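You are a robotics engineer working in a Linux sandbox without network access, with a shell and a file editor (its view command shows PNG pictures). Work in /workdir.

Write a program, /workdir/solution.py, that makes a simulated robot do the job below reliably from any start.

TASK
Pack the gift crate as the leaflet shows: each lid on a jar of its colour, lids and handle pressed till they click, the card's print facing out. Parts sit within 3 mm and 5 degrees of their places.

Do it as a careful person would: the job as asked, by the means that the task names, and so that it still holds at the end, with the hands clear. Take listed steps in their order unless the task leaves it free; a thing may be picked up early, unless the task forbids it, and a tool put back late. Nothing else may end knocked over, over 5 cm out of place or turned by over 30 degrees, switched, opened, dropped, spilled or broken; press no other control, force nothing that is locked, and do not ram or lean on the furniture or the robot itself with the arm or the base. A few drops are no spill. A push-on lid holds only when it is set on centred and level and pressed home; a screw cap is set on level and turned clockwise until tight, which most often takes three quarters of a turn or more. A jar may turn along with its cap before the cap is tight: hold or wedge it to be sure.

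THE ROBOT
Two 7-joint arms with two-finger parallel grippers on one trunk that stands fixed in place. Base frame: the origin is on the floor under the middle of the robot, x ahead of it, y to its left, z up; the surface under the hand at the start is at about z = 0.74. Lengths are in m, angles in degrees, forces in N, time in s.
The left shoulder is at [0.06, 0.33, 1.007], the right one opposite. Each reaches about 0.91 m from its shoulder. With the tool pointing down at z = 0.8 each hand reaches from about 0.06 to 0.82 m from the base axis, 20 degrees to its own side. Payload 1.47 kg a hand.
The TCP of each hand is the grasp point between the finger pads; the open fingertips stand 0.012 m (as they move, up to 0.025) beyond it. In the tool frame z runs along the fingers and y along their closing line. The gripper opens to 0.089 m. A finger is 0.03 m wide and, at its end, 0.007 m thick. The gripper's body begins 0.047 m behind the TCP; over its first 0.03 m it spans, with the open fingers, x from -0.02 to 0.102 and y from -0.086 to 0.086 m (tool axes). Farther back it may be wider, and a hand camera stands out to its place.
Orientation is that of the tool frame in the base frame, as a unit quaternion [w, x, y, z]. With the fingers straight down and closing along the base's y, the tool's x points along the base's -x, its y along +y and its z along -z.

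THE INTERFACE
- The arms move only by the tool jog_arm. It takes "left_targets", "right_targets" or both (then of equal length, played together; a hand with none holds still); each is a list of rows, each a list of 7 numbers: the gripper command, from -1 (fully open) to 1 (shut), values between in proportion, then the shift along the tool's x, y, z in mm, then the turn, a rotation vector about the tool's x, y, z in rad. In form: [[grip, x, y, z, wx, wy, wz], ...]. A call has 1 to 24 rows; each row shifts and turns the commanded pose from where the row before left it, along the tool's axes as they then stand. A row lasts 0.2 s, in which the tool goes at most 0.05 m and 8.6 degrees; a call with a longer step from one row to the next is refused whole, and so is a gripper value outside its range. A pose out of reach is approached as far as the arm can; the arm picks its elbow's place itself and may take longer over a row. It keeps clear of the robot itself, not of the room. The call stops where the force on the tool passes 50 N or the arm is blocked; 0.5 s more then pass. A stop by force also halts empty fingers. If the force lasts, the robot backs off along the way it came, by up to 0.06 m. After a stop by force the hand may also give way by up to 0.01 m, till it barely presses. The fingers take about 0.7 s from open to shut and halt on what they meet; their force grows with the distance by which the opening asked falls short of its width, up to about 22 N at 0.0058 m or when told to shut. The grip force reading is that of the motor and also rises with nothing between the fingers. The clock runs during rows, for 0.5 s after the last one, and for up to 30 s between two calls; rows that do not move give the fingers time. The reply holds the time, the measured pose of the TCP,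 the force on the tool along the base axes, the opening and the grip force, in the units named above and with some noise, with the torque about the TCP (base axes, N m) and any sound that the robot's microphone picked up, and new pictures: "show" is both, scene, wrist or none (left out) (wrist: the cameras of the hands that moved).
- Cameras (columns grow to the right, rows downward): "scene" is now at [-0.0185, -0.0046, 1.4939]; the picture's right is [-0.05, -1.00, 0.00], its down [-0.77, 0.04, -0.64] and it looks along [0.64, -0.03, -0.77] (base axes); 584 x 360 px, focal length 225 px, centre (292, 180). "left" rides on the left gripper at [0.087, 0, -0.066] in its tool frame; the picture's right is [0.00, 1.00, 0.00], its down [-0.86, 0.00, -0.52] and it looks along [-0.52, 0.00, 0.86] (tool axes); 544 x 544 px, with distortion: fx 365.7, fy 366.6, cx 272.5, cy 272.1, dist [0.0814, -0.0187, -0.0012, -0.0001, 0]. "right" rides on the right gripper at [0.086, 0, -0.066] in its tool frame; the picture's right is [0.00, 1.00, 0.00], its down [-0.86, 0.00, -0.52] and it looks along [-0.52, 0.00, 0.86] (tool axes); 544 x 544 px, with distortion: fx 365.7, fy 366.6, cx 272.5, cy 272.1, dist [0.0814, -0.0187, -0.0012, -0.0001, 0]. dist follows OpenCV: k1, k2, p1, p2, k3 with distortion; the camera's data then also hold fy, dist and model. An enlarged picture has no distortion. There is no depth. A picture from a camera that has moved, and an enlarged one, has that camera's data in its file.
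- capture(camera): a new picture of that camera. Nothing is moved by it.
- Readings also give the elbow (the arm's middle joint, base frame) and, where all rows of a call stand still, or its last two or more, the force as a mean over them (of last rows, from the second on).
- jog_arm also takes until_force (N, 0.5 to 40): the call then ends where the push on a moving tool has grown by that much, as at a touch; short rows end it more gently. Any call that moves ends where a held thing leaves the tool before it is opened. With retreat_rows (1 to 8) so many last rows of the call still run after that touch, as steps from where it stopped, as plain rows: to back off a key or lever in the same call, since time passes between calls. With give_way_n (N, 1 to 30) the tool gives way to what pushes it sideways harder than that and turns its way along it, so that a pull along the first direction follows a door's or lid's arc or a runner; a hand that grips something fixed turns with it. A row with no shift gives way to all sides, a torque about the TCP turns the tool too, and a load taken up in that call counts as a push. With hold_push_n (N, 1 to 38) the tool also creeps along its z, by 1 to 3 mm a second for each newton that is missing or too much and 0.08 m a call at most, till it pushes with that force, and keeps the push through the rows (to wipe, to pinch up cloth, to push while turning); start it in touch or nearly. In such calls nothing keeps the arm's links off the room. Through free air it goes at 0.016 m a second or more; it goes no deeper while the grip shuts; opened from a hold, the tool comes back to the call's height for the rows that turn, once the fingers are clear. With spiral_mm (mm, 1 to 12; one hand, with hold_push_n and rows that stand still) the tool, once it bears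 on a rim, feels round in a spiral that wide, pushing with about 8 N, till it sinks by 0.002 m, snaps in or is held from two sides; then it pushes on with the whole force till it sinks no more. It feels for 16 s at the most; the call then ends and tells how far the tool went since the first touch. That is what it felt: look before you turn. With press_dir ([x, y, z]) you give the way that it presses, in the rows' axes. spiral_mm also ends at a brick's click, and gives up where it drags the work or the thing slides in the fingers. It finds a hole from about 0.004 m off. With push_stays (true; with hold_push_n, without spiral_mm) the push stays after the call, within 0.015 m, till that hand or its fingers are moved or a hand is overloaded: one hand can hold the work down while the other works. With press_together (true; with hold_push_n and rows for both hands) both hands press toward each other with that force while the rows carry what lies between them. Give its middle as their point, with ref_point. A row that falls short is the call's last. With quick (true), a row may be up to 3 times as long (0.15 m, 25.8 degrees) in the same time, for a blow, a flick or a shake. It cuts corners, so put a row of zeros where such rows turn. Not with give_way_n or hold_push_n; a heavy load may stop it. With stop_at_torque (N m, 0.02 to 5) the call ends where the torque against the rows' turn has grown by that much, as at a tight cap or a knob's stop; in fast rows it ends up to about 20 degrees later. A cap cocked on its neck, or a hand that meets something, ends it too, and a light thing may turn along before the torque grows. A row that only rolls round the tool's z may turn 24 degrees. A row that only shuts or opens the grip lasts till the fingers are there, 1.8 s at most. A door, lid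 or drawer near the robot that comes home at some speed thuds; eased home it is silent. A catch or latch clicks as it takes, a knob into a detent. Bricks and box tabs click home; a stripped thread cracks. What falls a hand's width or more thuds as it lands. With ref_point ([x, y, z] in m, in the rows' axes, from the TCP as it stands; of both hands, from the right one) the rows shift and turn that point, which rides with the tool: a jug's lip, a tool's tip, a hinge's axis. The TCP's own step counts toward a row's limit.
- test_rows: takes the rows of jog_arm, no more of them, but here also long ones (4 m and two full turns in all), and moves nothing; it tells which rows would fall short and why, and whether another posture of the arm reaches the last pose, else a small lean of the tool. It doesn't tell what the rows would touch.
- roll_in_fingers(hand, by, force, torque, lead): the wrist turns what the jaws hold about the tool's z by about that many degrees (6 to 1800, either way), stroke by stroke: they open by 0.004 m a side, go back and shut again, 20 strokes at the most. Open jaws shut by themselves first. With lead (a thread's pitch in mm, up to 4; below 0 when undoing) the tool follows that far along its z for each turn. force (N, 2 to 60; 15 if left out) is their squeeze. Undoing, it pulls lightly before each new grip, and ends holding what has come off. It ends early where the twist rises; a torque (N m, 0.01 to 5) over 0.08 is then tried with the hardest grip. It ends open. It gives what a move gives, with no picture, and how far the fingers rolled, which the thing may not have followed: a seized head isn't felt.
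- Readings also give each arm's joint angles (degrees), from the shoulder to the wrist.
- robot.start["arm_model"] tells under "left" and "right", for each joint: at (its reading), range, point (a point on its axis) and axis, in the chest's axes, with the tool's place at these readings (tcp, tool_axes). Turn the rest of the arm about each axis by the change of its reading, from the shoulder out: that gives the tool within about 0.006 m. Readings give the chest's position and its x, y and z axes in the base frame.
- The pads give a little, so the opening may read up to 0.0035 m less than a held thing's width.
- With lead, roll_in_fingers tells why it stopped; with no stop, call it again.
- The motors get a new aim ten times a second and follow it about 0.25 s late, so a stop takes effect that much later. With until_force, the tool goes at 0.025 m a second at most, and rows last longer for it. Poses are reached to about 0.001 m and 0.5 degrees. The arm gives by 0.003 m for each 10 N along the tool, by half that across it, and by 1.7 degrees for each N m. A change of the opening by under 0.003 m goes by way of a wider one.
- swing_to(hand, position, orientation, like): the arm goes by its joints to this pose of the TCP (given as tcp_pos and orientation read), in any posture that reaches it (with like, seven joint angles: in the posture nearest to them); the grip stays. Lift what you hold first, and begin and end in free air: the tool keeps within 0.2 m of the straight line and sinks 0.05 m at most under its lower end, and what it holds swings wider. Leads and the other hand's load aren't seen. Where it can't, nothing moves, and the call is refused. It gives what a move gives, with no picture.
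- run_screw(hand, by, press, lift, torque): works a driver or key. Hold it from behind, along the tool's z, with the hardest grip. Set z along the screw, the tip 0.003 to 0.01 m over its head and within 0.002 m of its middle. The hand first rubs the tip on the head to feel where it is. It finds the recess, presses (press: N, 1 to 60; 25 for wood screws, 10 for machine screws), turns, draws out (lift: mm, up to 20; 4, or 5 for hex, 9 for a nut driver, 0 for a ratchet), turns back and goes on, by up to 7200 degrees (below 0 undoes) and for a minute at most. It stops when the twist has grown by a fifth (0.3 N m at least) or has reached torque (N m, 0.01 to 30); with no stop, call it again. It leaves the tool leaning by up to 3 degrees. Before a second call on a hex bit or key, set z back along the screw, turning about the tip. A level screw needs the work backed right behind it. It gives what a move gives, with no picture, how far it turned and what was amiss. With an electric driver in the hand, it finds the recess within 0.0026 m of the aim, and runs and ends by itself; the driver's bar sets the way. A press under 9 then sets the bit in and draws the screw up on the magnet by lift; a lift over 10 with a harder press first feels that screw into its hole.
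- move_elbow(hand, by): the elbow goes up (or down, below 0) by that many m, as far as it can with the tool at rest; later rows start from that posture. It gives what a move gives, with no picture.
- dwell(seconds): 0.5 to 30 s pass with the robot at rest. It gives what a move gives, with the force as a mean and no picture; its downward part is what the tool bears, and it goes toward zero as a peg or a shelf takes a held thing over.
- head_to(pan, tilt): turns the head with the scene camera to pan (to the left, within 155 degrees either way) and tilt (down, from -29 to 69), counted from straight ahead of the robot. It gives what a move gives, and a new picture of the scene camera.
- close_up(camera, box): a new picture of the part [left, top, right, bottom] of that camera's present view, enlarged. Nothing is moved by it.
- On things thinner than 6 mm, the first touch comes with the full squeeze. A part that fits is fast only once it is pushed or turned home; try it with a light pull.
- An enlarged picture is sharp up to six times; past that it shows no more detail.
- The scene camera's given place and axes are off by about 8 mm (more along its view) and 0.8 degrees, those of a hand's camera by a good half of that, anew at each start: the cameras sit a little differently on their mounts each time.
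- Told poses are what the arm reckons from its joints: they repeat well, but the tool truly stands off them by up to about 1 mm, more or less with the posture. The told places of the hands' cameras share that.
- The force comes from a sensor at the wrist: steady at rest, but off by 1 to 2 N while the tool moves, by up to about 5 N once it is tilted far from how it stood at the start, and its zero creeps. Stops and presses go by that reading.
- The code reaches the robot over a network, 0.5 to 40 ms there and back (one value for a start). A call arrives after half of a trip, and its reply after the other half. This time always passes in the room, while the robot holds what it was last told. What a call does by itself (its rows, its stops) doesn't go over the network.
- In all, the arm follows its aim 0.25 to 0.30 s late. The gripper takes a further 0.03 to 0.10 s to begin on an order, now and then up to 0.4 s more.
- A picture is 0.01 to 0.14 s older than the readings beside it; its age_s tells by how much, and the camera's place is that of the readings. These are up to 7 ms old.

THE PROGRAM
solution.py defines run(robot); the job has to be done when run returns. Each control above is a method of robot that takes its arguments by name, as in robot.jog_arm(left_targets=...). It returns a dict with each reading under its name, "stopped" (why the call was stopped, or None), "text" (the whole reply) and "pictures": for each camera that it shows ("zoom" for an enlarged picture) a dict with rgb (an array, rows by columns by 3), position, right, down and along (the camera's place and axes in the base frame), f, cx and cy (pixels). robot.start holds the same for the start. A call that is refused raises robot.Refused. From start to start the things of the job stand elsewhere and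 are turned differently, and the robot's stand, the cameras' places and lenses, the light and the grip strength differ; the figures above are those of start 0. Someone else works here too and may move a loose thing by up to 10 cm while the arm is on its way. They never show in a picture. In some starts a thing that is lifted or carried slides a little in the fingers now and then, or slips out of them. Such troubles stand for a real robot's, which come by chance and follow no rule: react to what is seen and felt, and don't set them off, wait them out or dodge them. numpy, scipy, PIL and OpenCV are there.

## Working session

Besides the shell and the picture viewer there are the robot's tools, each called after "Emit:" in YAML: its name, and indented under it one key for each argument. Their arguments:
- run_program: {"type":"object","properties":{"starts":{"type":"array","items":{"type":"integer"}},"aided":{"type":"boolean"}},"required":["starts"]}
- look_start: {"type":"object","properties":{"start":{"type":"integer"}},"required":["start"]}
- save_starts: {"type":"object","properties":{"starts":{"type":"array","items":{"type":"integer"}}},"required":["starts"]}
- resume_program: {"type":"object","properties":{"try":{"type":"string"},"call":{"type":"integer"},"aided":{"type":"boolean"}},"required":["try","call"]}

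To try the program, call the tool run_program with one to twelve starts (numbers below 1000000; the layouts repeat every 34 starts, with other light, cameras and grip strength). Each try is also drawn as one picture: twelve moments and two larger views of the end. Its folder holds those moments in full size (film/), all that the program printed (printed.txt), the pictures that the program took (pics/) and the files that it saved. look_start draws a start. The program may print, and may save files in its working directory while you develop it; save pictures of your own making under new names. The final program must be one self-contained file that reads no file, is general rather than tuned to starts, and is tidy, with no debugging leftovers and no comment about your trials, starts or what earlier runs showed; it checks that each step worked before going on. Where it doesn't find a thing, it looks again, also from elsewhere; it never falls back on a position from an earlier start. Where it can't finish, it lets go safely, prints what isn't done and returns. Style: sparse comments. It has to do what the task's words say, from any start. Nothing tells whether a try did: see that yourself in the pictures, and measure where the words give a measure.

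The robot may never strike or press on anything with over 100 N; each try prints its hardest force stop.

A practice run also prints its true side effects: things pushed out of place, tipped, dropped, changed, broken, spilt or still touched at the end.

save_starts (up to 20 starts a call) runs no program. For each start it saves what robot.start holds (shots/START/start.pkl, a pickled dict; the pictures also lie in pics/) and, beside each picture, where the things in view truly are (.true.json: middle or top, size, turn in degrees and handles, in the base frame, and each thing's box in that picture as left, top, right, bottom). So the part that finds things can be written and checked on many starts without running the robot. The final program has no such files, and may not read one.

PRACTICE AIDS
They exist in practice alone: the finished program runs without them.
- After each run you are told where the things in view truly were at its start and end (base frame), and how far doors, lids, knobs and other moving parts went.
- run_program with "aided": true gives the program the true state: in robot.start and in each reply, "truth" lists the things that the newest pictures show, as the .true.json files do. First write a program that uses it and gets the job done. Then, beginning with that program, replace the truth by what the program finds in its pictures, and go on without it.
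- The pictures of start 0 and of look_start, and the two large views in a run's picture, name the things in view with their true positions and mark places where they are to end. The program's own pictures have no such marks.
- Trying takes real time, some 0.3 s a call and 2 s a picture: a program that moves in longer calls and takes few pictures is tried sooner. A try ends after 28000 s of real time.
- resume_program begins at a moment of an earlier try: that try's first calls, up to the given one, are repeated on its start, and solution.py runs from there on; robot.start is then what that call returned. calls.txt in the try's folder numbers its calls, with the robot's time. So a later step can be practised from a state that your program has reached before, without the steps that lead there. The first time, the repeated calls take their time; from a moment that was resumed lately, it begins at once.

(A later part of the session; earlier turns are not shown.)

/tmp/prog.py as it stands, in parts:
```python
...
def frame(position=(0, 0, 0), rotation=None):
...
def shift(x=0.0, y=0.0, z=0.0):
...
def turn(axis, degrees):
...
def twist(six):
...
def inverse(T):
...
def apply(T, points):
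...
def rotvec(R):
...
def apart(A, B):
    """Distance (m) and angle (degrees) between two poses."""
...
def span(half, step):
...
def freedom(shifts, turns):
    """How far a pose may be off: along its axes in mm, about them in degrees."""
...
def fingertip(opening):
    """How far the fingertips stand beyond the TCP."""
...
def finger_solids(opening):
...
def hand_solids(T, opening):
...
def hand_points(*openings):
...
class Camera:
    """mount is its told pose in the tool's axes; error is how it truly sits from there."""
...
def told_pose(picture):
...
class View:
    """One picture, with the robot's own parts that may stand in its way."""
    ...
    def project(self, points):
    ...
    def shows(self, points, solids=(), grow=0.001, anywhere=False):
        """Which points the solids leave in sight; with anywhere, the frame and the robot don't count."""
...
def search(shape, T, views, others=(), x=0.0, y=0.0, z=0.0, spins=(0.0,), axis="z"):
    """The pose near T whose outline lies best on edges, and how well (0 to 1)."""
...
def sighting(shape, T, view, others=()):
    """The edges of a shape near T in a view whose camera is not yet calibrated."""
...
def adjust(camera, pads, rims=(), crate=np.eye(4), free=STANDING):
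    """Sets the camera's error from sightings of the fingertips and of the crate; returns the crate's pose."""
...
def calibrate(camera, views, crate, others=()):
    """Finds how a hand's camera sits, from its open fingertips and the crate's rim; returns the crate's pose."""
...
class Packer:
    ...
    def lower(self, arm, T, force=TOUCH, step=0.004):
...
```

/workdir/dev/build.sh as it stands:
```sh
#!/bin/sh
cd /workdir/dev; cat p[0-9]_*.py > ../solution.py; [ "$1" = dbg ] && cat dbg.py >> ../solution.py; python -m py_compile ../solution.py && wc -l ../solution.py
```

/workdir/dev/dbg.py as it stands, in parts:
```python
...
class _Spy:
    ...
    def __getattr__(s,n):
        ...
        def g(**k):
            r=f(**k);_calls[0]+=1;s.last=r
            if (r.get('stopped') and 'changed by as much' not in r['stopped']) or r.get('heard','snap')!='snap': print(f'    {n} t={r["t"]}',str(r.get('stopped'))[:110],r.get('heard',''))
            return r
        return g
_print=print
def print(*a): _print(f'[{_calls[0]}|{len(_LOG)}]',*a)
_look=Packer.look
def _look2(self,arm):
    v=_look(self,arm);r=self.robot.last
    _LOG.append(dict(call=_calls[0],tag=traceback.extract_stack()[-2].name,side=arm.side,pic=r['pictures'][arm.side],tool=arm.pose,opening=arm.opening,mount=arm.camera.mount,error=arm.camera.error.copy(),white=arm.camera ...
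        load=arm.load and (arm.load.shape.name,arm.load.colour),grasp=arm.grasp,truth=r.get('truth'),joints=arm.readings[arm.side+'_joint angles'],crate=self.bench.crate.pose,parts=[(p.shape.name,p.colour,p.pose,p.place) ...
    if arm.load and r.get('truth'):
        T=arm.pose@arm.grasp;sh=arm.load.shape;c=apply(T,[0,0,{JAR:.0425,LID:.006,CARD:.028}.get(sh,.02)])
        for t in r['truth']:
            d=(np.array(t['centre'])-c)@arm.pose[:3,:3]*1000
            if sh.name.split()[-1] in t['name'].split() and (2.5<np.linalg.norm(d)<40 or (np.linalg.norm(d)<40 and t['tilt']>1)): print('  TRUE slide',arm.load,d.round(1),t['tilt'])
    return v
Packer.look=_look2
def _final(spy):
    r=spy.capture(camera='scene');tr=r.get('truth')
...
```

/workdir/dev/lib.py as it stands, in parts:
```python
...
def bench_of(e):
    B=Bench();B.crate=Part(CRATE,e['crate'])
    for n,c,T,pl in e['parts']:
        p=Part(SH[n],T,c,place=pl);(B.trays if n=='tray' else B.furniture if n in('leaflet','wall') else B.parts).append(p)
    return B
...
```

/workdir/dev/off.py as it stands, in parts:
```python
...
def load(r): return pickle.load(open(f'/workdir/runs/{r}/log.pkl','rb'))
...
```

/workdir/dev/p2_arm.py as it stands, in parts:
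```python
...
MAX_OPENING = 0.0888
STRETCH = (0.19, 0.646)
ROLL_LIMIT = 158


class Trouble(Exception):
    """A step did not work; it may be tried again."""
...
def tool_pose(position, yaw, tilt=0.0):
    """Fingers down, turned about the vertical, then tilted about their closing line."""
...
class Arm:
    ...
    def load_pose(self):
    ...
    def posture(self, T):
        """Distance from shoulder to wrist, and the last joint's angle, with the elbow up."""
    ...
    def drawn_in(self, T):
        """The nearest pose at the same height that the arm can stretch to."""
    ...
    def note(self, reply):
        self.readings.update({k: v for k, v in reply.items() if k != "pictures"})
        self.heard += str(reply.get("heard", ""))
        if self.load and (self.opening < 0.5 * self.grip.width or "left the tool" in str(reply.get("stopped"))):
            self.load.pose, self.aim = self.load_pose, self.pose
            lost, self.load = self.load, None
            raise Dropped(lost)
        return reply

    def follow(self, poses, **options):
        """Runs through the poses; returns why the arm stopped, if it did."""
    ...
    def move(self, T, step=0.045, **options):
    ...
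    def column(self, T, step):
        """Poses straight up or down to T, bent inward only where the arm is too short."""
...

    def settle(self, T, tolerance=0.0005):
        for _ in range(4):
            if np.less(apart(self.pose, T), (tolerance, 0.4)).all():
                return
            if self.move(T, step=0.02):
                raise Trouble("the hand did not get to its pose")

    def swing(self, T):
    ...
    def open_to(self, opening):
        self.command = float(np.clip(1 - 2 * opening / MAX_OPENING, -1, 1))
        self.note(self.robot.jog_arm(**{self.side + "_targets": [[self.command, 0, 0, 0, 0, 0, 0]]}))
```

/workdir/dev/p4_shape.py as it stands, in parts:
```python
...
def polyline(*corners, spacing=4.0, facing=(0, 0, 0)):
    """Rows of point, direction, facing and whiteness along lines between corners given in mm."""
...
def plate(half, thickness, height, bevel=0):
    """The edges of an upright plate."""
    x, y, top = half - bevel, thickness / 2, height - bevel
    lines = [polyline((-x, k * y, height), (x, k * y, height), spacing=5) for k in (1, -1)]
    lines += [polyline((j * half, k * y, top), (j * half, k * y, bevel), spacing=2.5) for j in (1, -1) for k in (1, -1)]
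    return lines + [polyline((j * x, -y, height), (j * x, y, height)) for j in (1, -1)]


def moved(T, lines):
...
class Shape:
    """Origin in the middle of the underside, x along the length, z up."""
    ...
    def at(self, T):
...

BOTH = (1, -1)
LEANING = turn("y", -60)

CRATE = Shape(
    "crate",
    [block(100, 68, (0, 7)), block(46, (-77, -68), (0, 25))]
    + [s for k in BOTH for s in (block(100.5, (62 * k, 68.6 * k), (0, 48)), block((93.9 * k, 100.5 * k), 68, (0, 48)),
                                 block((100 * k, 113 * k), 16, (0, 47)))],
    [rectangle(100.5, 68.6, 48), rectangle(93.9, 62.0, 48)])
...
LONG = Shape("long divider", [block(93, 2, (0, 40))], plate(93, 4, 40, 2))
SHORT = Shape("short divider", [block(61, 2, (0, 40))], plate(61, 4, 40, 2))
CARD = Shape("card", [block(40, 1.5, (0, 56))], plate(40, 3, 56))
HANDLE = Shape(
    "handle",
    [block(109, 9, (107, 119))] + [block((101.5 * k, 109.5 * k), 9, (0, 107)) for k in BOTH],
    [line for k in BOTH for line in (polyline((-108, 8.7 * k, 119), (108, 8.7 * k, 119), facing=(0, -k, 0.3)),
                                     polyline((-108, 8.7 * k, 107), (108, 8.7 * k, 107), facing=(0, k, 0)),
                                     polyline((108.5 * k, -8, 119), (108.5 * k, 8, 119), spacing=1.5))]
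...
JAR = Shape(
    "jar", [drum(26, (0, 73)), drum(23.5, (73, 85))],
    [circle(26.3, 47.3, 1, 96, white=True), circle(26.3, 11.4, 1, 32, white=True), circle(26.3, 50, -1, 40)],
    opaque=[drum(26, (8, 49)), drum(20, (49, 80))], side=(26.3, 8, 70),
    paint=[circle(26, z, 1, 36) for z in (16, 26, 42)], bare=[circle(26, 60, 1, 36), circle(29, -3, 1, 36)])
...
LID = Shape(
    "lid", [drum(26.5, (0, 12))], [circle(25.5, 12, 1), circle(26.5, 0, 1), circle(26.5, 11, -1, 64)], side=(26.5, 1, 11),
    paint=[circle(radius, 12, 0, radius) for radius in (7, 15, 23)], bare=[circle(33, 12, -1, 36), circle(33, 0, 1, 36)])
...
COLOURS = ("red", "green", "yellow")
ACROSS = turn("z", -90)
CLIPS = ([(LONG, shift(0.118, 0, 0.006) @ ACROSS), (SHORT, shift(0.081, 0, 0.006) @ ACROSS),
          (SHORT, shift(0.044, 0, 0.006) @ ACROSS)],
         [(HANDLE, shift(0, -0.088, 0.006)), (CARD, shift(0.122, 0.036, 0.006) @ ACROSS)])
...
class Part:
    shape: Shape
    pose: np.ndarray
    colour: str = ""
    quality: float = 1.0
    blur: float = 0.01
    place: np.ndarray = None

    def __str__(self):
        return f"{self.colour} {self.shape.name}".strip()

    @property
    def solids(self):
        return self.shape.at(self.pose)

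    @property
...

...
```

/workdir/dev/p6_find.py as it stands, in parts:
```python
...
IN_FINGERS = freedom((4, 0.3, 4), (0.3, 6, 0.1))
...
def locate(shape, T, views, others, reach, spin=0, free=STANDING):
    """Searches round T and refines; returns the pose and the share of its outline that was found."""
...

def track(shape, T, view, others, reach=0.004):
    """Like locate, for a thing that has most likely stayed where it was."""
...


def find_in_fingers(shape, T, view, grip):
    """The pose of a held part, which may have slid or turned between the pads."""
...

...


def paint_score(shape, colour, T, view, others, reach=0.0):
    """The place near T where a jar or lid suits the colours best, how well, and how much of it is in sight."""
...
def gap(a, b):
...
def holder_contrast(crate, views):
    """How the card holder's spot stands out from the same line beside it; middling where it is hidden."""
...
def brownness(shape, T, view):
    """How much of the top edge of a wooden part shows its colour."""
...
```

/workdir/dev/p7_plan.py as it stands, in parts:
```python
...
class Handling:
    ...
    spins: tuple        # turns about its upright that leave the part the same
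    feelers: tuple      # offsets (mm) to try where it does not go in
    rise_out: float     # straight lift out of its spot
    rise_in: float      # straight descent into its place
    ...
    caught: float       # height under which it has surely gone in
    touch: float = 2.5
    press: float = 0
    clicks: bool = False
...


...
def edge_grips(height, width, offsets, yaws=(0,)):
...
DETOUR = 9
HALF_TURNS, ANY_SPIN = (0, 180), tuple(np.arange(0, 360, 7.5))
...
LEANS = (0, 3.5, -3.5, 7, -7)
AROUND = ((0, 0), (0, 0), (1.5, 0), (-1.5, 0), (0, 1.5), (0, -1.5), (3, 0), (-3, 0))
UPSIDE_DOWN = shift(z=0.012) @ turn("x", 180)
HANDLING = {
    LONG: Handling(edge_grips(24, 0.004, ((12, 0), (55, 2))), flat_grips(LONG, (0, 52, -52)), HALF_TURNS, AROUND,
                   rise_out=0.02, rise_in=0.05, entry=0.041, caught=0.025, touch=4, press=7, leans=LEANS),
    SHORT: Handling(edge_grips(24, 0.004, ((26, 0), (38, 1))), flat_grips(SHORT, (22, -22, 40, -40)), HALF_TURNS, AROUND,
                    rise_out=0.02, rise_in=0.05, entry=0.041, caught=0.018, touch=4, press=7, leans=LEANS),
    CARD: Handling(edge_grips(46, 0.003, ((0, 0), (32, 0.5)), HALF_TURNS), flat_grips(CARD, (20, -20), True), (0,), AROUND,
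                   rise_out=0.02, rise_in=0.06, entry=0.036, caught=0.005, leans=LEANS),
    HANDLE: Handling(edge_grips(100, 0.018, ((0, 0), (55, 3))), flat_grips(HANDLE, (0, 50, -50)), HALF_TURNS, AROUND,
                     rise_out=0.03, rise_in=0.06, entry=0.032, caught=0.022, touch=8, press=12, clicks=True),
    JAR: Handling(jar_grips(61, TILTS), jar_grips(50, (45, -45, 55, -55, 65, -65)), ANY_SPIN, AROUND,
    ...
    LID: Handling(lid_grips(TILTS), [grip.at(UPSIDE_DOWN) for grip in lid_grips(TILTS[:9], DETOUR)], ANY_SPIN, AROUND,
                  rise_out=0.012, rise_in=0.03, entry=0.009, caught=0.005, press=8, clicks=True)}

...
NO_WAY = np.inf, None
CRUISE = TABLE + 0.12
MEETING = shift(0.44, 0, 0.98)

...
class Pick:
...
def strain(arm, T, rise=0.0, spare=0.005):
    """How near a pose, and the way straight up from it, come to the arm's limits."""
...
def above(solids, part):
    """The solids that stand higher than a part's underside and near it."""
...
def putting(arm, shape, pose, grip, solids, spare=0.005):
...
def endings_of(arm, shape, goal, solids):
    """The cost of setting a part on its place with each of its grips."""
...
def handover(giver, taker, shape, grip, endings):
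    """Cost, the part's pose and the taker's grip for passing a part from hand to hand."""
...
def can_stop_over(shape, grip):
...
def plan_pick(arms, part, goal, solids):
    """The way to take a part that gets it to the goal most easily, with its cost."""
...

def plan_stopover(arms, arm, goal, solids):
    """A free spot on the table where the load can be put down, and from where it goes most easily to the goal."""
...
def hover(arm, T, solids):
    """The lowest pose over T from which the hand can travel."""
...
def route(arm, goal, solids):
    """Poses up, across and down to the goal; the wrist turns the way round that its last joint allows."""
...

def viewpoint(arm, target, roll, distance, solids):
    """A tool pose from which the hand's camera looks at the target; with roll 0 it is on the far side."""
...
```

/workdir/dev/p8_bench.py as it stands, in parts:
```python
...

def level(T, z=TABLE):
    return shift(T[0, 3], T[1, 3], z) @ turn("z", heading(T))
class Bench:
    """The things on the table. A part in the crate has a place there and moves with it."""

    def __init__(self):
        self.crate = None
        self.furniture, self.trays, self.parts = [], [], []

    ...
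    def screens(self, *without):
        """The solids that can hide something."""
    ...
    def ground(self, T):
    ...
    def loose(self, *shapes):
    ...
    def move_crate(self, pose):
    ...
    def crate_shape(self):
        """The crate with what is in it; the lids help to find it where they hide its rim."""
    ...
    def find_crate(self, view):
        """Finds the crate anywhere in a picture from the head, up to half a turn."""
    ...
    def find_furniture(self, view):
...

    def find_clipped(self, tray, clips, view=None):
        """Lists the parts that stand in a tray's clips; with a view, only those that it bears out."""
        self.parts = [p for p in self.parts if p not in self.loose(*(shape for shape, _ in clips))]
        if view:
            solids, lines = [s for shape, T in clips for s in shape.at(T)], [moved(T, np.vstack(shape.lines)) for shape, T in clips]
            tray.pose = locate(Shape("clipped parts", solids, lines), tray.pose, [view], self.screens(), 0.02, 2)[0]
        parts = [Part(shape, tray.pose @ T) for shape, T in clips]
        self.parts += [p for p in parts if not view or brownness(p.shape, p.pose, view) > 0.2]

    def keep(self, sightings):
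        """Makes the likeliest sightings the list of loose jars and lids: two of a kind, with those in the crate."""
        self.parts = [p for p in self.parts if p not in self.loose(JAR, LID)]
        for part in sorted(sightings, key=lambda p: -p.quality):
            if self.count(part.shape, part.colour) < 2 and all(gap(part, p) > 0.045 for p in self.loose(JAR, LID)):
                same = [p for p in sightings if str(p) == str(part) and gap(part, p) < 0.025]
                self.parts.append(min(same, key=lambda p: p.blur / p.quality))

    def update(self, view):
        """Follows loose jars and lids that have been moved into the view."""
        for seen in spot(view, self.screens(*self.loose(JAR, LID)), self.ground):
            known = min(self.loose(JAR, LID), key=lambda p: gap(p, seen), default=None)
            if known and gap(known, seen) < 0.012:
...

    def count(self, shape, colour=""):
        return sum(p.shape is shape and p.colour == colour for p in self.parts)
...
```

```bash
cd /workdir/dev; python - <<'E'
def sub(f,a,b):
    s=open(f).read();assert s.count(a)==1,(f,a,s.count(a));open(f,'w').write(s.replace(a,b))
def subfn(f,name,new):
    s=open(f).read();i=s.index(name);j=s.find('\n\n\n',i);open(f,'w').write(s[:i]+new+(s[j:] if j>0 else '\n'))
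subfn('p6_find.py','def find_in_fingers','''def find_in_fingers(shape, grip, tool, view):
    """The tool's pose in the axes of a held part, which may have slid or turned between the pads."""
    pads = shift(z=0.012)
    held, best = Turned(shape, inverse(grip @ pads)), (tool @ pads, 0)
    for across, along in ((0.005, 0.008), (0.018, 0.022)):
        for tilt in (0, 3, -3, 6, -6, 10, -10, 16, -16, 24, -24) if best[1] < 0.75 else ():
            guess = search(held, tool @ pads @ turn("y", tilt), [view], (), across, 0, along)[0]
            best = max(best, fit(held, guess, [view], (), IN_FINGERS)[:2], key=lambda f: f[1] + 0.02 * (f is best))
    return grip @ pads @ inverse(best[0]) @ tool, best[1]


def find_fingers(tool, opening, view):
    """Where the other hand's fingertips are, as this camera sees them."""
    y, tip = opening * 500 + 7, fingertip(opening) * 1000
    lines = [polyline((-15, k * y, tip - 14), (-15, k * y, tip), (15, k * y, tip), (15, k * y, tip - 14), spacing=1.5,
                      facing=(0, k, 0)) for k in BOTH]
    shape = Shape("fingertips", [], lines)
    T, share, _ = fit(shape, search(shape, tool, [view], (), 0.005, 0, 0.005)[0], [view], (), freedom((3, 0.1, 3), 0.1))
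    return T if share > 0.6 else tool''')
subfn('p6_find.py','def track','''def track(shape, T, views, others, reach=0.004):
    """Like locate, for a thing that has most likely stayed where it was."""
    kept, share, count = fit(shape, T, views, others)
    found = locate(shape, T, views, others, reach, 0 if shape.side else 1)
    return max((kept, share * min(1, count / 24)), found, key=lambda f: f[1] + 0.03 * (f[0] is kept))''')
sub('p4_shape.py','''BOTH = (1, -1)
''','''class Turned:
    """A shape in other axes."""
    side = None

    def __init__(self, shape, pose):
        self.shape, self.pose, self.solids = shape, pose, shape.at(pose)

    def outline(self, T, view, others=()):
        points, tangents, white = self.shape.outline(T @ self.pose, view, others)
        return apply(self.pose, points), tangents @ self.pose[:3, :3].T, white


BOTH = (1, -1)
''')
sub('p4_shape.py','''    lines += [polyline((j * half''','''    lines += [polyline((-x, k * y, 0), (x, k * y, 0), spacing=5, facing=(0, k, 0)) for k in (1, -1)]
    lines += [polyline((j * half''')
sub('p4_shape.py','''    place: np.ndarray = None
''','''    place: np.ndarray = None
    clipped: bool = False
''')
sub('p2_arm.py','''    def settle(''','''    def lower(self, T, force=TOUCH, step=0.004):
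        return self.follow(self.column(T, step), until_force=force)

    def lift(self, height, step=0.01):
        return self.follow(self.column(shift(z=height) @ self.aim, step))

    def move_over(self, T):
        if self.move(self.drawn_in(shift(z=max(0, self.aim[2, 3] - T[2, 3])) @ T)):
            raise Trouble("the hand did not get to its pose")

    def settle(''')
sub('p2_arm.py','ROLL_LIMIT = 158\n','ROLL_LIMIT = 158\nTOUCH, LIGHT_TOUCH = 4, 2.5\n')
sub('p7_plan.py','touch: float = 2.5','touch: float = LIGHT_TOUCH')
sub('p7_plan.py','shift(0.44, 0, 0.98)','shift(0.44, 0, 1.02)')
sub('p7_plan.py','edge_grips(46, 0.003','edge_grips(48, 0.003')
subfn('p7_plan.py','def plan_stopover','''def free_spots(arm, toward, solids):
    """Poses on the table where the load can be put down, with their costs; roomy ones on the way come first."""
    shape = arm.load.shape
    spots = np.stack(np.meshgrid(np.arange(0.32, 0.66, 0.02), np.arange(-0.44, 0.38, 0.02), [TABLE]), -1).reshape(-1, 3)
    ends = span(shape.solids[0].half[0] - 0.02, 0.02)[:, None, None] * [1, 0, 0] + [0, 0, 0.01]
    room = np.min([s.distance(spots + ends).min(0) for s in solids], axis=0)
    merit = np.minimum(room, 0.09) - 0.1 * np.linalg.norm(spots - (toward[:3, 3] + arm.shoulder) / 2, axis=1)
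    for i in [i for i in np.argsort(-merit) if room[i] > 0.045][:120:4]:
        cost = putting(arm, shape, frame(spots[i]), arm.grip, solids)[0]
        if cost < 2 * DETOUR:
            yield cost, frame(spots[i])


def plan_stopover(arms, arm, goal, solids):
    """A free spot from where the load goes most easily to the goal."""
    best = NO_WAY
    for cost, T in free_spots(arm, goal, solids):
        if cost < best[0]:
            cost += plan_pick(arms, Part(arm.load.shape, T), goal, solids)[0]
            best = min(best, (cost, T), key=lambda option: option[0])
        if best[0] < DETOUR:
            break
    if best[1] is None:
        raise Trouble(f"there is no room to put the {arm.load} down")
    return best[1]''')
subfn('p7_plan.py','def viewpoint','''def gaze(arm, target, yaw, tilt, distance):
    """The tool's pose with its camera aimed at the target."""
    mount = arm.camera.mount
    return tool_pose(target, yaw, tilt) @ frame(rotation=mount[:3, :3]) @ shift(z=-distance) @ inverse(mount)


def viewpoint(arm, target, roll, distance, solids):
    """A tool pose from which the hand's camera looks at the target; with roll 0 it is on the far side."""
    x, y, _ = target - arm.shoulder
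    yaw = np.degrees(np.arctan2(y, x)) + arm.sign * (180 - roll)
    poses = [hover(arm, gaze(arm, target, yaw, tilt, distance), solids) for tilt in (0, 10, -10, 20, -20, 30, -30, 40, 50, 60)]

    def squint(T):
        x, y, z = apply(inverse(T @ arm.camera.mount), target)
        return max(np.hypot(x, y) / z, 0.1) + (abs(arm.posture(T)[1]) > ROLL_LIMIT - 10)

    return min(poses, key=squint)''')
# bench
sub('p8_bench.py','''    def __init__(self):
        self.crate = None
''','''    def __init__(self, arms):
        self.arms, self.crate = arms, None
''')
s=open('p8_bench.py').read();i=s.index('    def find_clipped');j=s.index('    def update(')
s=s[:i]+'''    def find_clipped(self, tray, clips, view=None):
        """Lists the parts that stand in a tray's clips; with a view, only those that it bears out."""
        self.parts = [p for p in self.parts if not (p.clipped and any(p.shape is shape for shape, _ in clips))]
        clips = [(shape, T) for shape, T in clips if self.lacks(shape)]
        if view and clips:
            solids, lines = [s for shape, T in clips for s in shape.at(T)], [moved(T, np.vstack(shape.lines)) for shape, T in clips]
            tray.pose = locate(Shape("clipped parts", solids, lines), tray.pose, [view], self.screens(), 0.03, 2)[0]
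        parts = [Part(shape, tray.pose @ T, clipped=True) for shape, T in clips]
        for part in sorted(parts, key=lambda p: -brownness(p.shape, p.pose, view) if view else 0):
            if self.lacks(part.shape) and (not view or brownness(part.shape, part.pose, view) > 0.2):
                self.parts.append(part)

    def keep(self, sightings):
        """Makes the likeliest sightings the list of upright jars and lids outside the crate."""
        self.parts = [p for p in self.parts if p not in self.loose(JAR, LID) or not p.upright]
        for part in sorted(sightings, key=lambda p: -p.quality):
            if self.lacks(part.shape, part.colour) and all(gap(part, p) > 0.045 for p in self.loose(JAR, LID)):
                same = [p for p in sightings if str(p) == str(part) and gap(part, p) < 0.025]
                self.parts.append(replace(min(same, key=lambda p: p.blur / p.quality), quality=part.quality))

'''+s[j:]
i=s.index('    def count(')
s=s[:i]+'''    def lacks(self, shape, colour=""):
        known = self.parts + [arm.load for arm in self.arms if arm.load]
        return sum(p.shape is shape and p.colour == colour for p in known) < KIT[shape, colour]

    def missing(self):
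        return [kind for kind in KIT if self.lacks(*kind)]
'''
s=s.replace('def level(T','''KIT = {(LONG, ""): 1, (SHORT, ""): 2, (HANDLE, ""): 1, (CARD, ""): 1, **dict.fromkeys(itertools.product((JAR, LID), COLOURS), 2)}


def level(T''')
open('p8_bench.py','w').write(s)
E
cat > p9_task.py <<'E'


# ---------------------------------------------------------------- moving and looking

TABLE_AREA = (0.27, 0.97), (-0.66, 0.46)
TILES = list(itertools.product(((0.27, 0.64), (0.53, 0.97)), ((-0.70, -0.05), (-0.17, 0.50))))
NOOKS = [(0.62, -0.55), (0.80, -0.10), (0.84, -0.38), (0.84, 0.25), (0.62, 0.02), (0.42, -0.35), (0.42, 0.30), (0.42, -0.02)]


class Scout:
    """Takes the hands about over the table and keeps track of what is on it."""

    def __init__(self, robot):
        readings = dict(robot.start)
        self.robot, self.arms = robot, [Arm(robot, side, readings) for side in ("left", "right")]
        for arm in self.arms:
            arm.camera = Camera(arm.side, inverse(arm.pose) @ told_pose(robot.start["pictures"][arm.side]))
        self.bench, self.head, self.overview = Bench(self.arms), Camera("scene"), None

    def other(self, arm):
        return self.arms[arm is self.arms[0]]

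    def nearest_arm(self, point):
        return min(self.arms, key=lambda arm: np.linalg.norm(arm.shoulder[:2] - point[:2]) + bool(arm.load))

    def rise(self, arm):
        arm.follow(arm.column(hover(arm, arm.aim, self.bench.solids()), 0.02))

    def park(self, *arms):
        for arm in arms or self.arms:
            if apart(arm.pose, arm.rest)[0] > 0.02:
                if self.bench.crate:
                    self.rise(arm)
                    arm.follow(route(arm, arm.rest, self.bench.solids()))
                if not arm.load:
                    arm.swing(arm.rest)

    def travel(self, arm, T, alone=True):
        """Takes the hand to a pose over T."""
        if alone:
            self.park(self.other(arm))
        solids = self.bench.solids()
        stopped = arm.follow(route(arm, hover(arm, T, solids), solids))
        if stopped:
            raise Trouble(f"the {arm.side} arm stopped on its way: {stopped}")

    def look(self, arm):
        """A picture from the hand; it also tells how a jar or lid sits in the fingers."""
        if not arm.load:
            arm.open_to(MAX_OPENING)
        arm.note(self.robot.dwell(seconds=0.5))
        picture = arm.note(self.robot.capture(camera=arm.side))["pictures"][arm.side]
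        view = View(arm.camera, picture, [s.at(arm.pose) for s in finger_solids(arm.opening)], arm.pose)
        if arm.load:
            if arm.load.shape.side:
                self.measure_load(arm, arm.pose, view)
            view.body += arm.load.shape.at(arm.load_pose)
        return view

    def look_at(self, arm, target, roll=20, distance=0.40):
        self.travel(arm, viewpoint(arm, np.array(target), roll, distance, self.bench.solids()))
        return self.look(arm)

    def zoom(self, x, y):
        """An enlarged picture of a stretch of the table."""
        uv = self.overview.project(np.array(list(itertools.product(x, y, (TABLE, TABLE + 0.09)))))
        box = np.clip([uv.min(0), uv.max(0)], 0, self.overview.size).astype(int).ravel().tolist()
        return View(self.head, self.robot.close_up(camera="scene", box=box)["pictures"]["zoom"])

    def get_bearings(self, pan):
        """Finds the crate and what stands round it, and calibrates the three cameras on it."""
        bench = self.bench
        self.park()
        self.overview = View(Camera("scene"), self.robot.head_to(pan=pan, tilt=52.0)["pictures"]["scene"])
        whole = self.zoom(*TABLE_AREA)
        bench.find_crate(whole)
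        bench.find_furniture(whole)
        for tray, clips in zip(bench.trays, CLIPS):
            bench.find_clipped(tray, clips)
        seen = []
        for arm in self.arms[::-1]:
            views = [self.look_at(arm, bench.crate.pose[:3, 3] + [0, 0, 0.04], roll, distance)
                     for roll, distance in ((130, 0.30), (75, 0.22), (0, 0.26), (-85, 0.24))]
            bench.crate.pose = calibrate(arm.camera, views, bench.crate.pose)
            seen += views
        bench.crate.pose = max((bench.crate.pose @ turn("z", k) for k in (0, 180)), key=lambda T: holder_contrast(T, seen))
        near = search(CRATE, bench.crate.pose, [whole], (), 0.03, 0.03, 0, span(3, 1))[0]
        adjust(self.head, [], [sighting(CRATE, near, whole)], bench.crate.pose, np.zeros(6))
        bench.find_furniture(whole)

    def survey(self):
        """Looks for all loose parts: from the head, then with the hands until none is missing or in doubt."""
        bench, sightings = self.bench, []

        def take_in(view):
            sightings.extend(spot(view, bench.screens(*bench.loose(JAR, LID)), bench.ground))
            bench.keep(sightings)

        self.park()
        views = [self.zoom(*tile) for tile in TILES]
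        for tray, clips in zip(bench.trays, CLIPS):
            if any(bench.lacks(shape) or bench.loose(shape) for shape, _ in clips):
                views.append(self.look_at(self.nearest_arm(tray.pose[:3, 3]), apply(tray.pose, (0.07, 0, 0))))
                bench.find_clipped(tray, clips, views[-1])
        for view in views:
            take_in(view)
        for part in [p for p in bench.loose(JAR, LID) if p.quality < 0.5]:
            view = self.look_at(self.nearest_arm(part.pose[:3, 3]), part.pose[:3, 3], 0, 0.30)
            sightings[:] = [p for p in sightings if gap(p, part) > 0.025 or not view.shows(p.pose[None, :3, 3]).all()]
            take_in(view)
        for nook in NOOKS:
            if bench.missing():
                take_in(self.look_at(self.nearest_arm(nook), (*nook, TABLE), 0, 0.34))

    def look_again(self):
        """After a trouble: anything may have been moved."""
        bench = self.bench
        self.park()
        whole = self.zoom(*TABLE_AREA)
        shape, others = bench.crate_shape(), bench.screens(bench.crate, *bench.packed)
        T, share = locate(shape, bench.crate.pose, [whole], others, 0.004, 1)
        if share < 0.7:
            T, share = max((T, share), locate(shape, bench.crate.pose, [whole], (), 0.12, 40), key=lambda f: f[1])
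        bench.move_crate(T)
        self.survey()

    def confirm(self, part, view):
        """Measures a loose part from close by."""
        others = self.bench.screens(part)
        if part.shape.side:
            T, share = locate(part.shape, part.pose, [view], others, 0.008)
            _, score, in_sight = paint_score(part.shape, part.colour, T, view, others)
            found = share > 0.5 and (score > 0.1 or in_sight < 0.3 or share > 0.8)
            T = frame(T[:3, 3])
        else:
            T = search(part.shape, part.pose, [view], others, 0, 0.004, 0, span(1, 0.5))[0]
            T, share, _ = fit(part.shape, T, [view], others, freedom((0.5, 10, 0.1), (0.02, 0.02, 10)))
            found = share > 0.5 and brownness(part.shape, T, view) > 0.2
        if share < 0.65: print("weak", part, round(share, 2))
        if not found:
            self.bench.parts.remove(part)
            raise Trouble(f"the {part} is not where it was")
        part.pose = T

    def measure_crate(self, views):
        bench = self.bench
        T, share = track(bench.crate_shape(), bench.crate.pose, views, bench.screens(bench.crate, *bench.packed))
        if share < 0.65: print("weak crate", round(share, 2))
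        if share < 0.55:
            raise Trouble("the crate is not where it was")
        bench.move_crate(T)

    def measure_packed(self, part, views):
        T, share = locate(part.shape, part.pose, views, self.bench.screens(part), 0.004)
        if share > 0.5:
            part.pose, part.place = T, inverse(self.bench.crate.pose) @ T
        if share < 0.6: print("weak packed", part, round(share, 2))
        return share > 0.5

    def measure_load(self, arm, tool, view):
        pose, share = find_in_fingers(arm.load.shape, arm.grip.pose, tool, view)
        if share < 0.75 or not arm.load.shape.side: print("load", arm.load, round(share, 2), np.round((inverse(pose) @ arm.grip.pose)[:3, 3] * 1000, 1), round(apart(pose, arm.grip.pose)[1], 1))
        if share > 0.6:
            arm.grip = replace(arm.grip, pose=pose)

    def show_load(self, arm):
        """Holds a flat part up to the other hand's camera, since its own sees it only edge on."""
        other, spot = self.other(arm), shift(y=0.1 * arm.sign, z=-0.09) @ MEETING
        self.travel(arm, min((spot @ turn("z", k) @ arm.grip.pose for k in HALF_TURNS), key=lambda T: strain(arm, T)))
        self.travel(other, gaze(other, arm.load_pose[:3, 3] + [0, 0, 0.06], -90 * other.sign, -25, 0.32), alone=False)
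        view = self.look(other)
        tool = find_fingers(arm.pose, arm.opening, view)
        view.body += hand_solids(tool, arm.opening)
        self.measure_load(arm, tool, view)


# ---------------------------------------------------------------- the job

ON_JAR = shift(z=0.076)
CENTRED = 0.0018
TRIES = 7


@dataclass(eq=False)
class Place:
    """Where the leaflet puts a part, in the crate's axes; the card holder is on the crate's -y side."""
    shape: Shape
    pose: np.ndarray
    colour: str = ""
    under: "Place" = None
    part: Part = None

    def __str__(self):
        return f"{self.colour} {self.shape.name}".strip()


def leaflet_steps():
    jars = [Place(JAR, shift(u, v, 0.007), colour) for colour, u in zip(COLOURS, (-0.064, 0, 0.064)) for v in (-0.032, 0.032)]
    return [[Place(LONG, shift(z=0.007))],
            [Place(SHORT, shift(0.032 * k, 0, 0.007) @ ACROSS) for k in BOTH],
            jars,
            [Place(LID, jar.pose @ ON_JAR, jar.colour, jar) for jar in jars],
            [Place(HANDLE, shift(z=0.0158))],
            [Place(CARD, shift(0, -0.0711, 0.012))]]


class Packer(Scout):
    def __init__(self, robot):
        super().__init__(robot)
        self.steps = leaflet_steps()

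    def goal(self, place):
        return place.under.part.pose @ ON_JAR if place.under else self.bench.crate.pose @ place.pose

    def fetch(self, part, goal, pick):
        """Picks a part up, after a look at it from just above."""
        for _ in range(4):
            arm, planned = pick.arm, pick.pose
            self.travel(arm, planned)
            view = self.look(arm)
            self.bench.update(view)
            self.confirm(part, view)
            pick = plan_pick(self.arms, part, goal, self.bench.solids(part))[1]
            if not pick:
                raise Trouble(f"the {part} cannot be reached")
            if pick.arm is arm and np.less(apart(pick.pose, planned), (0.012, 25)).all():
                self.reach_down(part, pick)
                self.bench.parts.remove(part)
                self.take(part, pick)
                arm.lift(HANDLING[part.shape].rise_out, 0.008)
                self.rise(arm)
                return arm
        raise Trouble(f"the {part} was not seen steadily")

    def reach_down(self, part, pick):
        arm = pick.arm
        arm.open_to(pick.grip.approach if part.place is None else pick.grip.release)
        arm.move_over(pick.pose)
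        for height in (HANDLING[part.shape].rise_out + 0.005, 0):
            if arm.lower(shift(z=height) @ pick.pose):
                raise Trouble(f"the fingers met something over the {part}")
            arm.settle(shift(z=height) @ pick.pose)

    def take(self, part, pick):
        arm, grip = pick.arm, pick.grip
        off = inverse(pick.pose) @ arm.pose
        arm.open_to(grip.width - 0.002 if grip.gentle else 0)
        if abs(arm.opening - grip.width) > 0.0022:
            arm.open_to(grip.approach)
            raise Trouble(f"the fingers did not close on the {part}")
        arm.load, part.clipped = part, False
        arm.grip = replace(grip, pose=grip.pose @ twist(np.r_[off[:3, 3], rotvec(off)] * [1, 0, 1, 0, 1, 0]))

    def let_go(self, arm, pose):
        part, arm.load = arm.load, None
        arm.open_to(arm.grip.release)
        arm.lift(0.045)
        part.pose = pose
        self.bench.parts.append(part)
        self.rise(arm)
        return part

    def line_up(self, arm, goal, measure):
        """Brings the load over its goal and looks; returns the tool's pose with the load at the goal."""
        T = None
        for _ in range(5):
            before, T = T, putting(arm, arm.load.shape, goal(), arm.grip, self.bench.solids(), 0.003 * (T is None))[1]
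            if T is None:
                raise Trouble(f"the {arm.load} cannot be brought to its place")
            if before is not None and np.less(apart(before, T), (0.008, 10)).all():
                return T
            self.travel(arm, T)
            measure(self.look(arm))
        raise Trouble(f"the {arm.load} could not be lined up")

    def put_down(self, arm, pose):
        T = self.line_up(arm, lambda: pose, self.bench.update)
        arm.move_over(T)
        if arm.lower(shift(z=0.008) @ T):
            raise Trouble("something is in the way on the table")
        arm.lower(shift(z=-0.006) @ T, LIGHT_TOUCH, 0.001)
        self.let_go(arm, self.bench.ground(arm.load_pose))

    def hand_over(self, giver, goal):
        taker, part = self.other(giver), giver.load
        plan = handover(giver, taker, part.shape, giver.grip, endings_of(taker, part.shape, goal, self.bench.solids()))[1]
        if not plan:
            raise Trouble(f"the {part} cannot be handed over")
        pose, grip = plan

        def aside(arm, T):
            return shift(y=0.13 * arm.sign, z=0.04) @ T

        self.park()
        giver.swing(aside(giver, pose @ giver.grip.pose))
        giver.settle(pose @ giver.grip.pose)
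        self.look(giver)
        T = giver.load_pose @ grip.pose
        taker.open_to(grip.approach)
        taker.swing(aside(taker, T @ shift(z=-0.05)))
        try:
            taker.settle(T @ shift(z=-0.045))
            if taker.move(T, step=0.004, until_force=TOUCH):
                raise Trouble(f"the fingers met the {part}")
            taker.settle(T)
            self.take(part, Pick(taker, grip, T))
            giver.load = None
            giver.open_to(giver.grip.approach)
        finally:
            for arm in sorted(self.arms, key=lambda arm: bool(arm.load)):
                if not arm.load:
                    arm.move(arm.aim @ shift(z=-0.045), step=0.01)
                arm.move(aside(arm, arm.aim))
                arm.swing(arm.rest)

    def push_home(self, arm, way, T):
        """Lowers the load to the tool's pose T and presses; returns whether it went home."""
        mouth, arm.heard = shift(z=way.entry + 0.004) @ T, ""
        arm.move_over(T)
        if arm.lower(mouth):
            return False
        arm.settle(mouth, 0.0004)
        stages = (way.entry - 0.003, 0.0005), (0.004, 0.002), (-0.0045, 0.0007)
        touched = any(arm.lower(shift(z=height) @ T, way.touch, step) for height, step in stages)
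        first = arm.pose[2, 3] - T[2, 3]
        if "snap" not in arm.heard and not (touched and arm.pose[2, 3] - T[2, 3] < way.caught):
            print("miss", arm.load, f"{first * 1000:.1f}", touched)
            return False
        for force in way.press:
            arm.lower(shift(z=-0.008) @ T, force, 0.001)
            if first > 0.002 or force != way.press[0]: print(arm.load, f"first {first * 1000:.1f} then {(arm.pose[2, 3] - T[2, 3]) * 1000:.1f}", force, arm.heard)
            if "snap" in arm.heard:
                return True
        return not way.clicks

    def seat(self, arm, place):
        """Sets the load on its place; after a miss it looks again and aims a little aside."""
        def measure(view):
            self.measure_crate([view])
            if place.under:
                self.measure_packed(place.under.part, [view])

        for misses, offset in enumerate(FEELERS):
            if not place.shape.side and (misses % 4 == 1 or place.shape is HANDLE and not misses):
                self.show_load(arm)
            T = self.line_up(arm, lambda: self.goal(place), measure)
            if self.push_home(arm, HANDLING[place.shape], frame(self.goal(place)[:3, :3] @ [*offset, 0] / 1000) @ T):
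                place.part = self.let_go(arm, self.goal(place))
                place.part.place = inverse(self.bench.crate.pose) @ place.part.pose
                return
            self.rise(arm)
        raise Trouble(f"the {place} would not go home")

    def press_down(self, arm, place):
        """Presses on a divider's top edge with the shut fingers, and so feels whether it is all the way in."""
        part = place.part
        arm.open_to(0)
        tips = apply(frame(rotation=arm.aim[:3, :3]), hand_points(0))
        tip = tips[tips[:, 2] < tips[:, 2].min() + 0.001].mean(0)
        T = frame(apply(part.pose, (0, 0.003, 0.040)) - tip, arm.aim[:3, :3])
        arm.move_over(T)
        arm.lower(shift(z=0.008) @ T, 8)
        for force in (8, 18):
            arm.lower(shift(z=-0.004) @ T, force, 0.001)
            high = arm.pose[2, 3] - T[2, 3]
            if high < 0.0018:
                break
        if high > 0.001: print(part, f"pressed {high * 1000:.1f}")
        self.rise(arm)
        if high > 0.0025:
            part.pose, part.place, place.part = shift(z=high) @ part.pose, None, None
            raise Trouble(f"the {part} stands too high")

    def straighten(self, place):
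        """Shifts a jar, by its lid if it has one, to the middle of its cell."""
        bench, part = self.bench, place.part
        pick = plan_pick(self.arms, part, part.pose, bench.solids(part))[1]
        if not pick:
            raise Trouble(f"the {part} cannot be reached")
        arm, hold = pick.arm, frame(-part.pose[:3, 3]) @ pick.pose
        self.travel(arm, pick.pose)
        view = self.look(arm)
        self.measure_crate([view])
        self.measure_packed(part, [view])
        self.reach_down(part, replace(pick, pose=frame(part.pose[:3, 3]) @ hold))
        arm.open_to(0)
        arm.lift(0.003)
        T = frame((bench.crate.pose @ place.pose)[:3, 3]) @ hold
        arm.settle(shift(z=0.003) @ T, 0.0004)
        arm.lower(shift(z=-0.003) @ T, LIGHT_TOUCH, 0.0007)
        arm.open_to(pick.grip.release)
        arm.lift(0.045)
        for filled in filter(None, (place, place.under)):
            filled.part.place, filled.part.pose = filled.pose, bench.crate.pose @ filled.pose

    def inspect(self, places):
        """Looks at the crate from three sides; returns the places whose jar or lid is off the middle."""
        middle = apply(self.bench.crate.pose, (0, 0, 0.06))
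        views = [self.look_at(self.nearest_arm(middle), middle, roll, 0.27) for roll in (-110, 0, 110)]
        self.measure_crate(views)
        for place in places:
            if not self.measure_packed(place.part, views):
                self.bench.parts.remove(place.part)
                place.part = None
                raise Trouble(f"the {place} is not in its place")
        print("inspect", [np.round((p.part.place - p.pose)[:2, 3] * 1000, 1).tolist() for p in places])
        return [p for p in places if p.shape.side and np.linalg.norm((p.part.place - p.pose)[:2, 3]) > CENTRED]

    def set_right(self, places):
        for _ in range(3):
            crooked = self.inspect(places)
            for place in crooked:
                self.straighten(place)
            if not crooked:
                return

    def choose(self, places):
        """The part to take next, for the far places first, with its goal and the way to take it."""
        bench = self.bench
        pairs = [(self.goal(place), [p for p in bench.loose(place.shape) if p.colour == place.colour])
                 for place in self.far_first(places)]
        for goal, parts in pairs:
            plans = [(*plan_pick(self.arms, part, goal, bench.solids(part)), part) for part in parts]
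            _, pick, part = min(plans, key=lambda plan: plan[0], default=(0, None, None))
            if pick:
                return part, goal, pick
        for goal, part in ((goal, part) for goal, parts in pairs for part in parts):
            for other in sorted(bench.loose(JAR, LID, HANDLE), key=lambda p: gap(p, part))[1:5]:
                if plan_pick(self.arms, part, goal, bench.solids(part, other))[1]:
                    aim = self.goal_of(other)
                    if pick := plan_pick(self.arms, other, aim, bench.solids(other))[1]:
                        return other, aim, pick
        raise Trouble(f"no {places[0].shape.name} is in sight and in reach")

    def far_first(self, places):
        return sorted(places, key=lambda p: -np.linalg.norm(self.bench.crate.pose[:2] @ p.pose[:, 3] - self.arms[0].shoulder[:2]))

    def places_for(self, part):
        return self.far_first([p for step in self.steps for p in step if str(p) == str(part) and not p.part])

    def goal_of(self, part):
        return self.bench.crate.pose @ self.places_for(part)[0].pose

    def advance(self, step):
        """Moves one part: to its place, to the other hand, to a handier spot, or out of another's way."""
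        arm = next((arm for arm in self.arms if arm.load), None) or self.fetch(*self.choose([p for p in step if not p.part]))
        part, solids = arm.load, self.bench.solids()
        for place in self.places_for(part):
            if place in step and putting(arm, part.shape, self.goal(place), arm.grip, solids, 0.003)[1] is not None:
                self.seat(arm, place)
                if part.shape in (LONG, SHORT):
                    self.press_down(arm, place)
                return
        if can_stop_over(part.shape, arm.grip) or part.shape is not step[0].shape:
            self.put_down(arm, plan_stopover(self.arms, arm, self.goal_of(part), solids))
        else:
            self.hand_over(arm, self.goal_of(part))

    def keep_trying(self, action, done=lambda: True):
        """Repeats an action, with a fresh look after each trouble, until it has done its work."""
        troubled = False
        for _ in range(TRIES):
            try:
                if troubled:
                    self.look_again()
                troubled = False
                action()
                if done():
                    return
            except (Trouble, self.robot.Refused) as trouble:
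                print(f"Trying again: {trouble}.")
                troubled = True
        raise Trouble("too many tries")

    def work(self):
        self.get_bearings(-6.0)
        self.survey()
        for step in self.steps:
            while not all(p.part for p in step):
                filled = sum(bool(p.part) for p in step)
                self.keep_trying(lambda: self.advance(step), lambda: sum(bool(p.part) for p in step) > filled)
                if step[0].shape.side and all(p.part for p in step):
                    self.keep_trying(lambda: self.set_right([p for p in step if p.part]))
        self.keep_trying(lambda: self.set_right([p for step in self.steps[3:] for p in step if p.part]))
        self.park()


def run(robot):
    Packer(robot).work()
E
python - <<'E'
def sub(f,a,b):
    s=open(f).read();assert s.count(a)>=1,(f,a,s.count(a));open(f,'w').write(s.replace(a,b))
f='/workdir/dev/p7_plan.py'
sub(f,"    feelers: tuple      # offsets (mm) to try where it does not go in\n","")
sub(f,", AROUND,\n",",\n")
sub(f,"AROUND = ","FEELERS = ")
sub(f,"press: float = 0","press: tuple = ()")
sub(f,"press=7,","press=(7,),")
sub(f,"press=12,","press=(12, 20, 28),")
sub(f,"press=8,","press=(8, 12),")
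E
grep -n "press" p7_plan.py
```

```text
35:    press: tuple = ()
84:                   rise_out=0.02, rise_in=0.05, entry=0.041, caught=0.025, touch=4, press=(7,), leans=LEANS),
86:                    rise_out=0.02, rise_in=0.05, entry=0.041, caught=0.018, touch=4, press=(7,), leans=LEANS),
90:                     rise_out=0.03, rise_in=0.06, entry=0.032, caught=0.022, touch=8, press=(12, 20, 28), clicks=True),
94:                  rise_out=0.012, rise_in=0.03, entry=0.009, caught=0.005, press=(8, 12), clicks=True)}
```

```bash
cd /workdir/dev; python - <<'E'
def sub(f,a,b):
    s=open(f).read();assert s.count(a)>=1,(f,a,s.count(a));open(f,'w').write(s.replace(a,b))
sub('p2_arm.py','''        self.command = float(np.clip(1 - 2 * opening / MAX_OPENING, -1, 1))
        self.note(self.robot.jog_arm(**{self.side + "_targets": [[self.command, 0, 0, 0, 0, 0, 0]]}))''','''        before, self.command = self.command, float(np.clip(1 - 2 * opening / MAX_OPENING, -1, 1))
        if self.command != before:
            self.note(self.robot.jog_arm(**{self.side + "_targets": [[self.command, 0, 0, 0, 0, 0, 0]]}))''')
sub('p9_task.py','''        if share < 0.6: print("weak packed", part, round(share, 2))
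        return share > 0.5''','''        if share < 0.6: print("weak packed", part, round(share, 2))
        return share > 0.3''')
sub('dbg.py','_look=Packer.look','_look=Scout.look')
sub('dbg.py','Packer.look=_look2','Scout.look=_look2')
sub('dbg.py','grasp=arm.grasp,','grasp=arm.grip and inverse(arm.grip.pose),other=(lambda o:o.load and (o.load.shape.name,o.pose,o.grip.pose,o.opening))(self.other(arm)),')
sub('dbg.py','T=arm.pose@arm.grasp;','T=arm.load_pose;')
sub('dbg.py','''            if (r.get('stopped') and''','''            if 'left the tool' in str(r.get('stopped')):
                h='left' if 'left hand' in r['stopped'] else 'right';print('  SLIP',r['t'],'taken at',_taken[0],'now',r[h+'_tcp_pos'],'in',[f.name for f in traceback.extract_stack()[-6:-2]])
            elif (r.get('stopped') and''')
sub('dbg.py','_print=print','''_print=print
_taken=[0];_take=Packer.take
def _take2(self,part,pick):
    _take(self,part,pick);_taken[0]=(pick.arm.readings['t'],pick.arm.readings[pick.arm.side+'_tcp_pos'])
Packer.take=_take2
_again=Scout.look_again
def _again2(self):
    try: _again(self)
    finally:
        tr=self.robot.last.get('truth') or []
        print('  missing',[(s.name,c) for s,c in self.bench.missing()],[(t['name'],t['centre'],t['tilt']) for t in tr if t['tilt']>5])
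Scout.look_again=_again2
for _n in ('hand_over','put_down','straighten'):
    def _w(self,*a,_f=getattr(Packer,_n),_n=_n): print(_n,a[0].load if _n!='straighten' else a[0]);return _f(self,*a)
    setattr(Packer,_n,_w)''')
sub('lib.py','B=Bench()','B=Bench([])')
E
cat >> dbg.py <<'E'
E
./build.sh dbg; python -m pyflakes ../solution.py 2>&1 | head; python t8.py 12 14 2>&1 | tail
```

```text
1820 ../solution.py
python3.13: No module named pyflakes
Traceback (most recent call last):
  File "/workdir/dev/t8.py", line 7, in <module>
    L=one(s);P=true_parts(L);C=P[0].pose;t=time.time();out=[];P.append(Part(WALL,frame(P[-1].pose[:3,3])))
  File "/workdir/dev/ds.py", line 5, in one
    def one(s): return pickle.load(open([d for d in RUNS if d.endswith('start%d'%s)][0]+'/log.pkl','rb'))
                                        ~~~~~~~~~~~~~~~~~~~~~~~~~~~~~~~~~~~~~~~~~~~~^^^
IndexError: list index out of range
```

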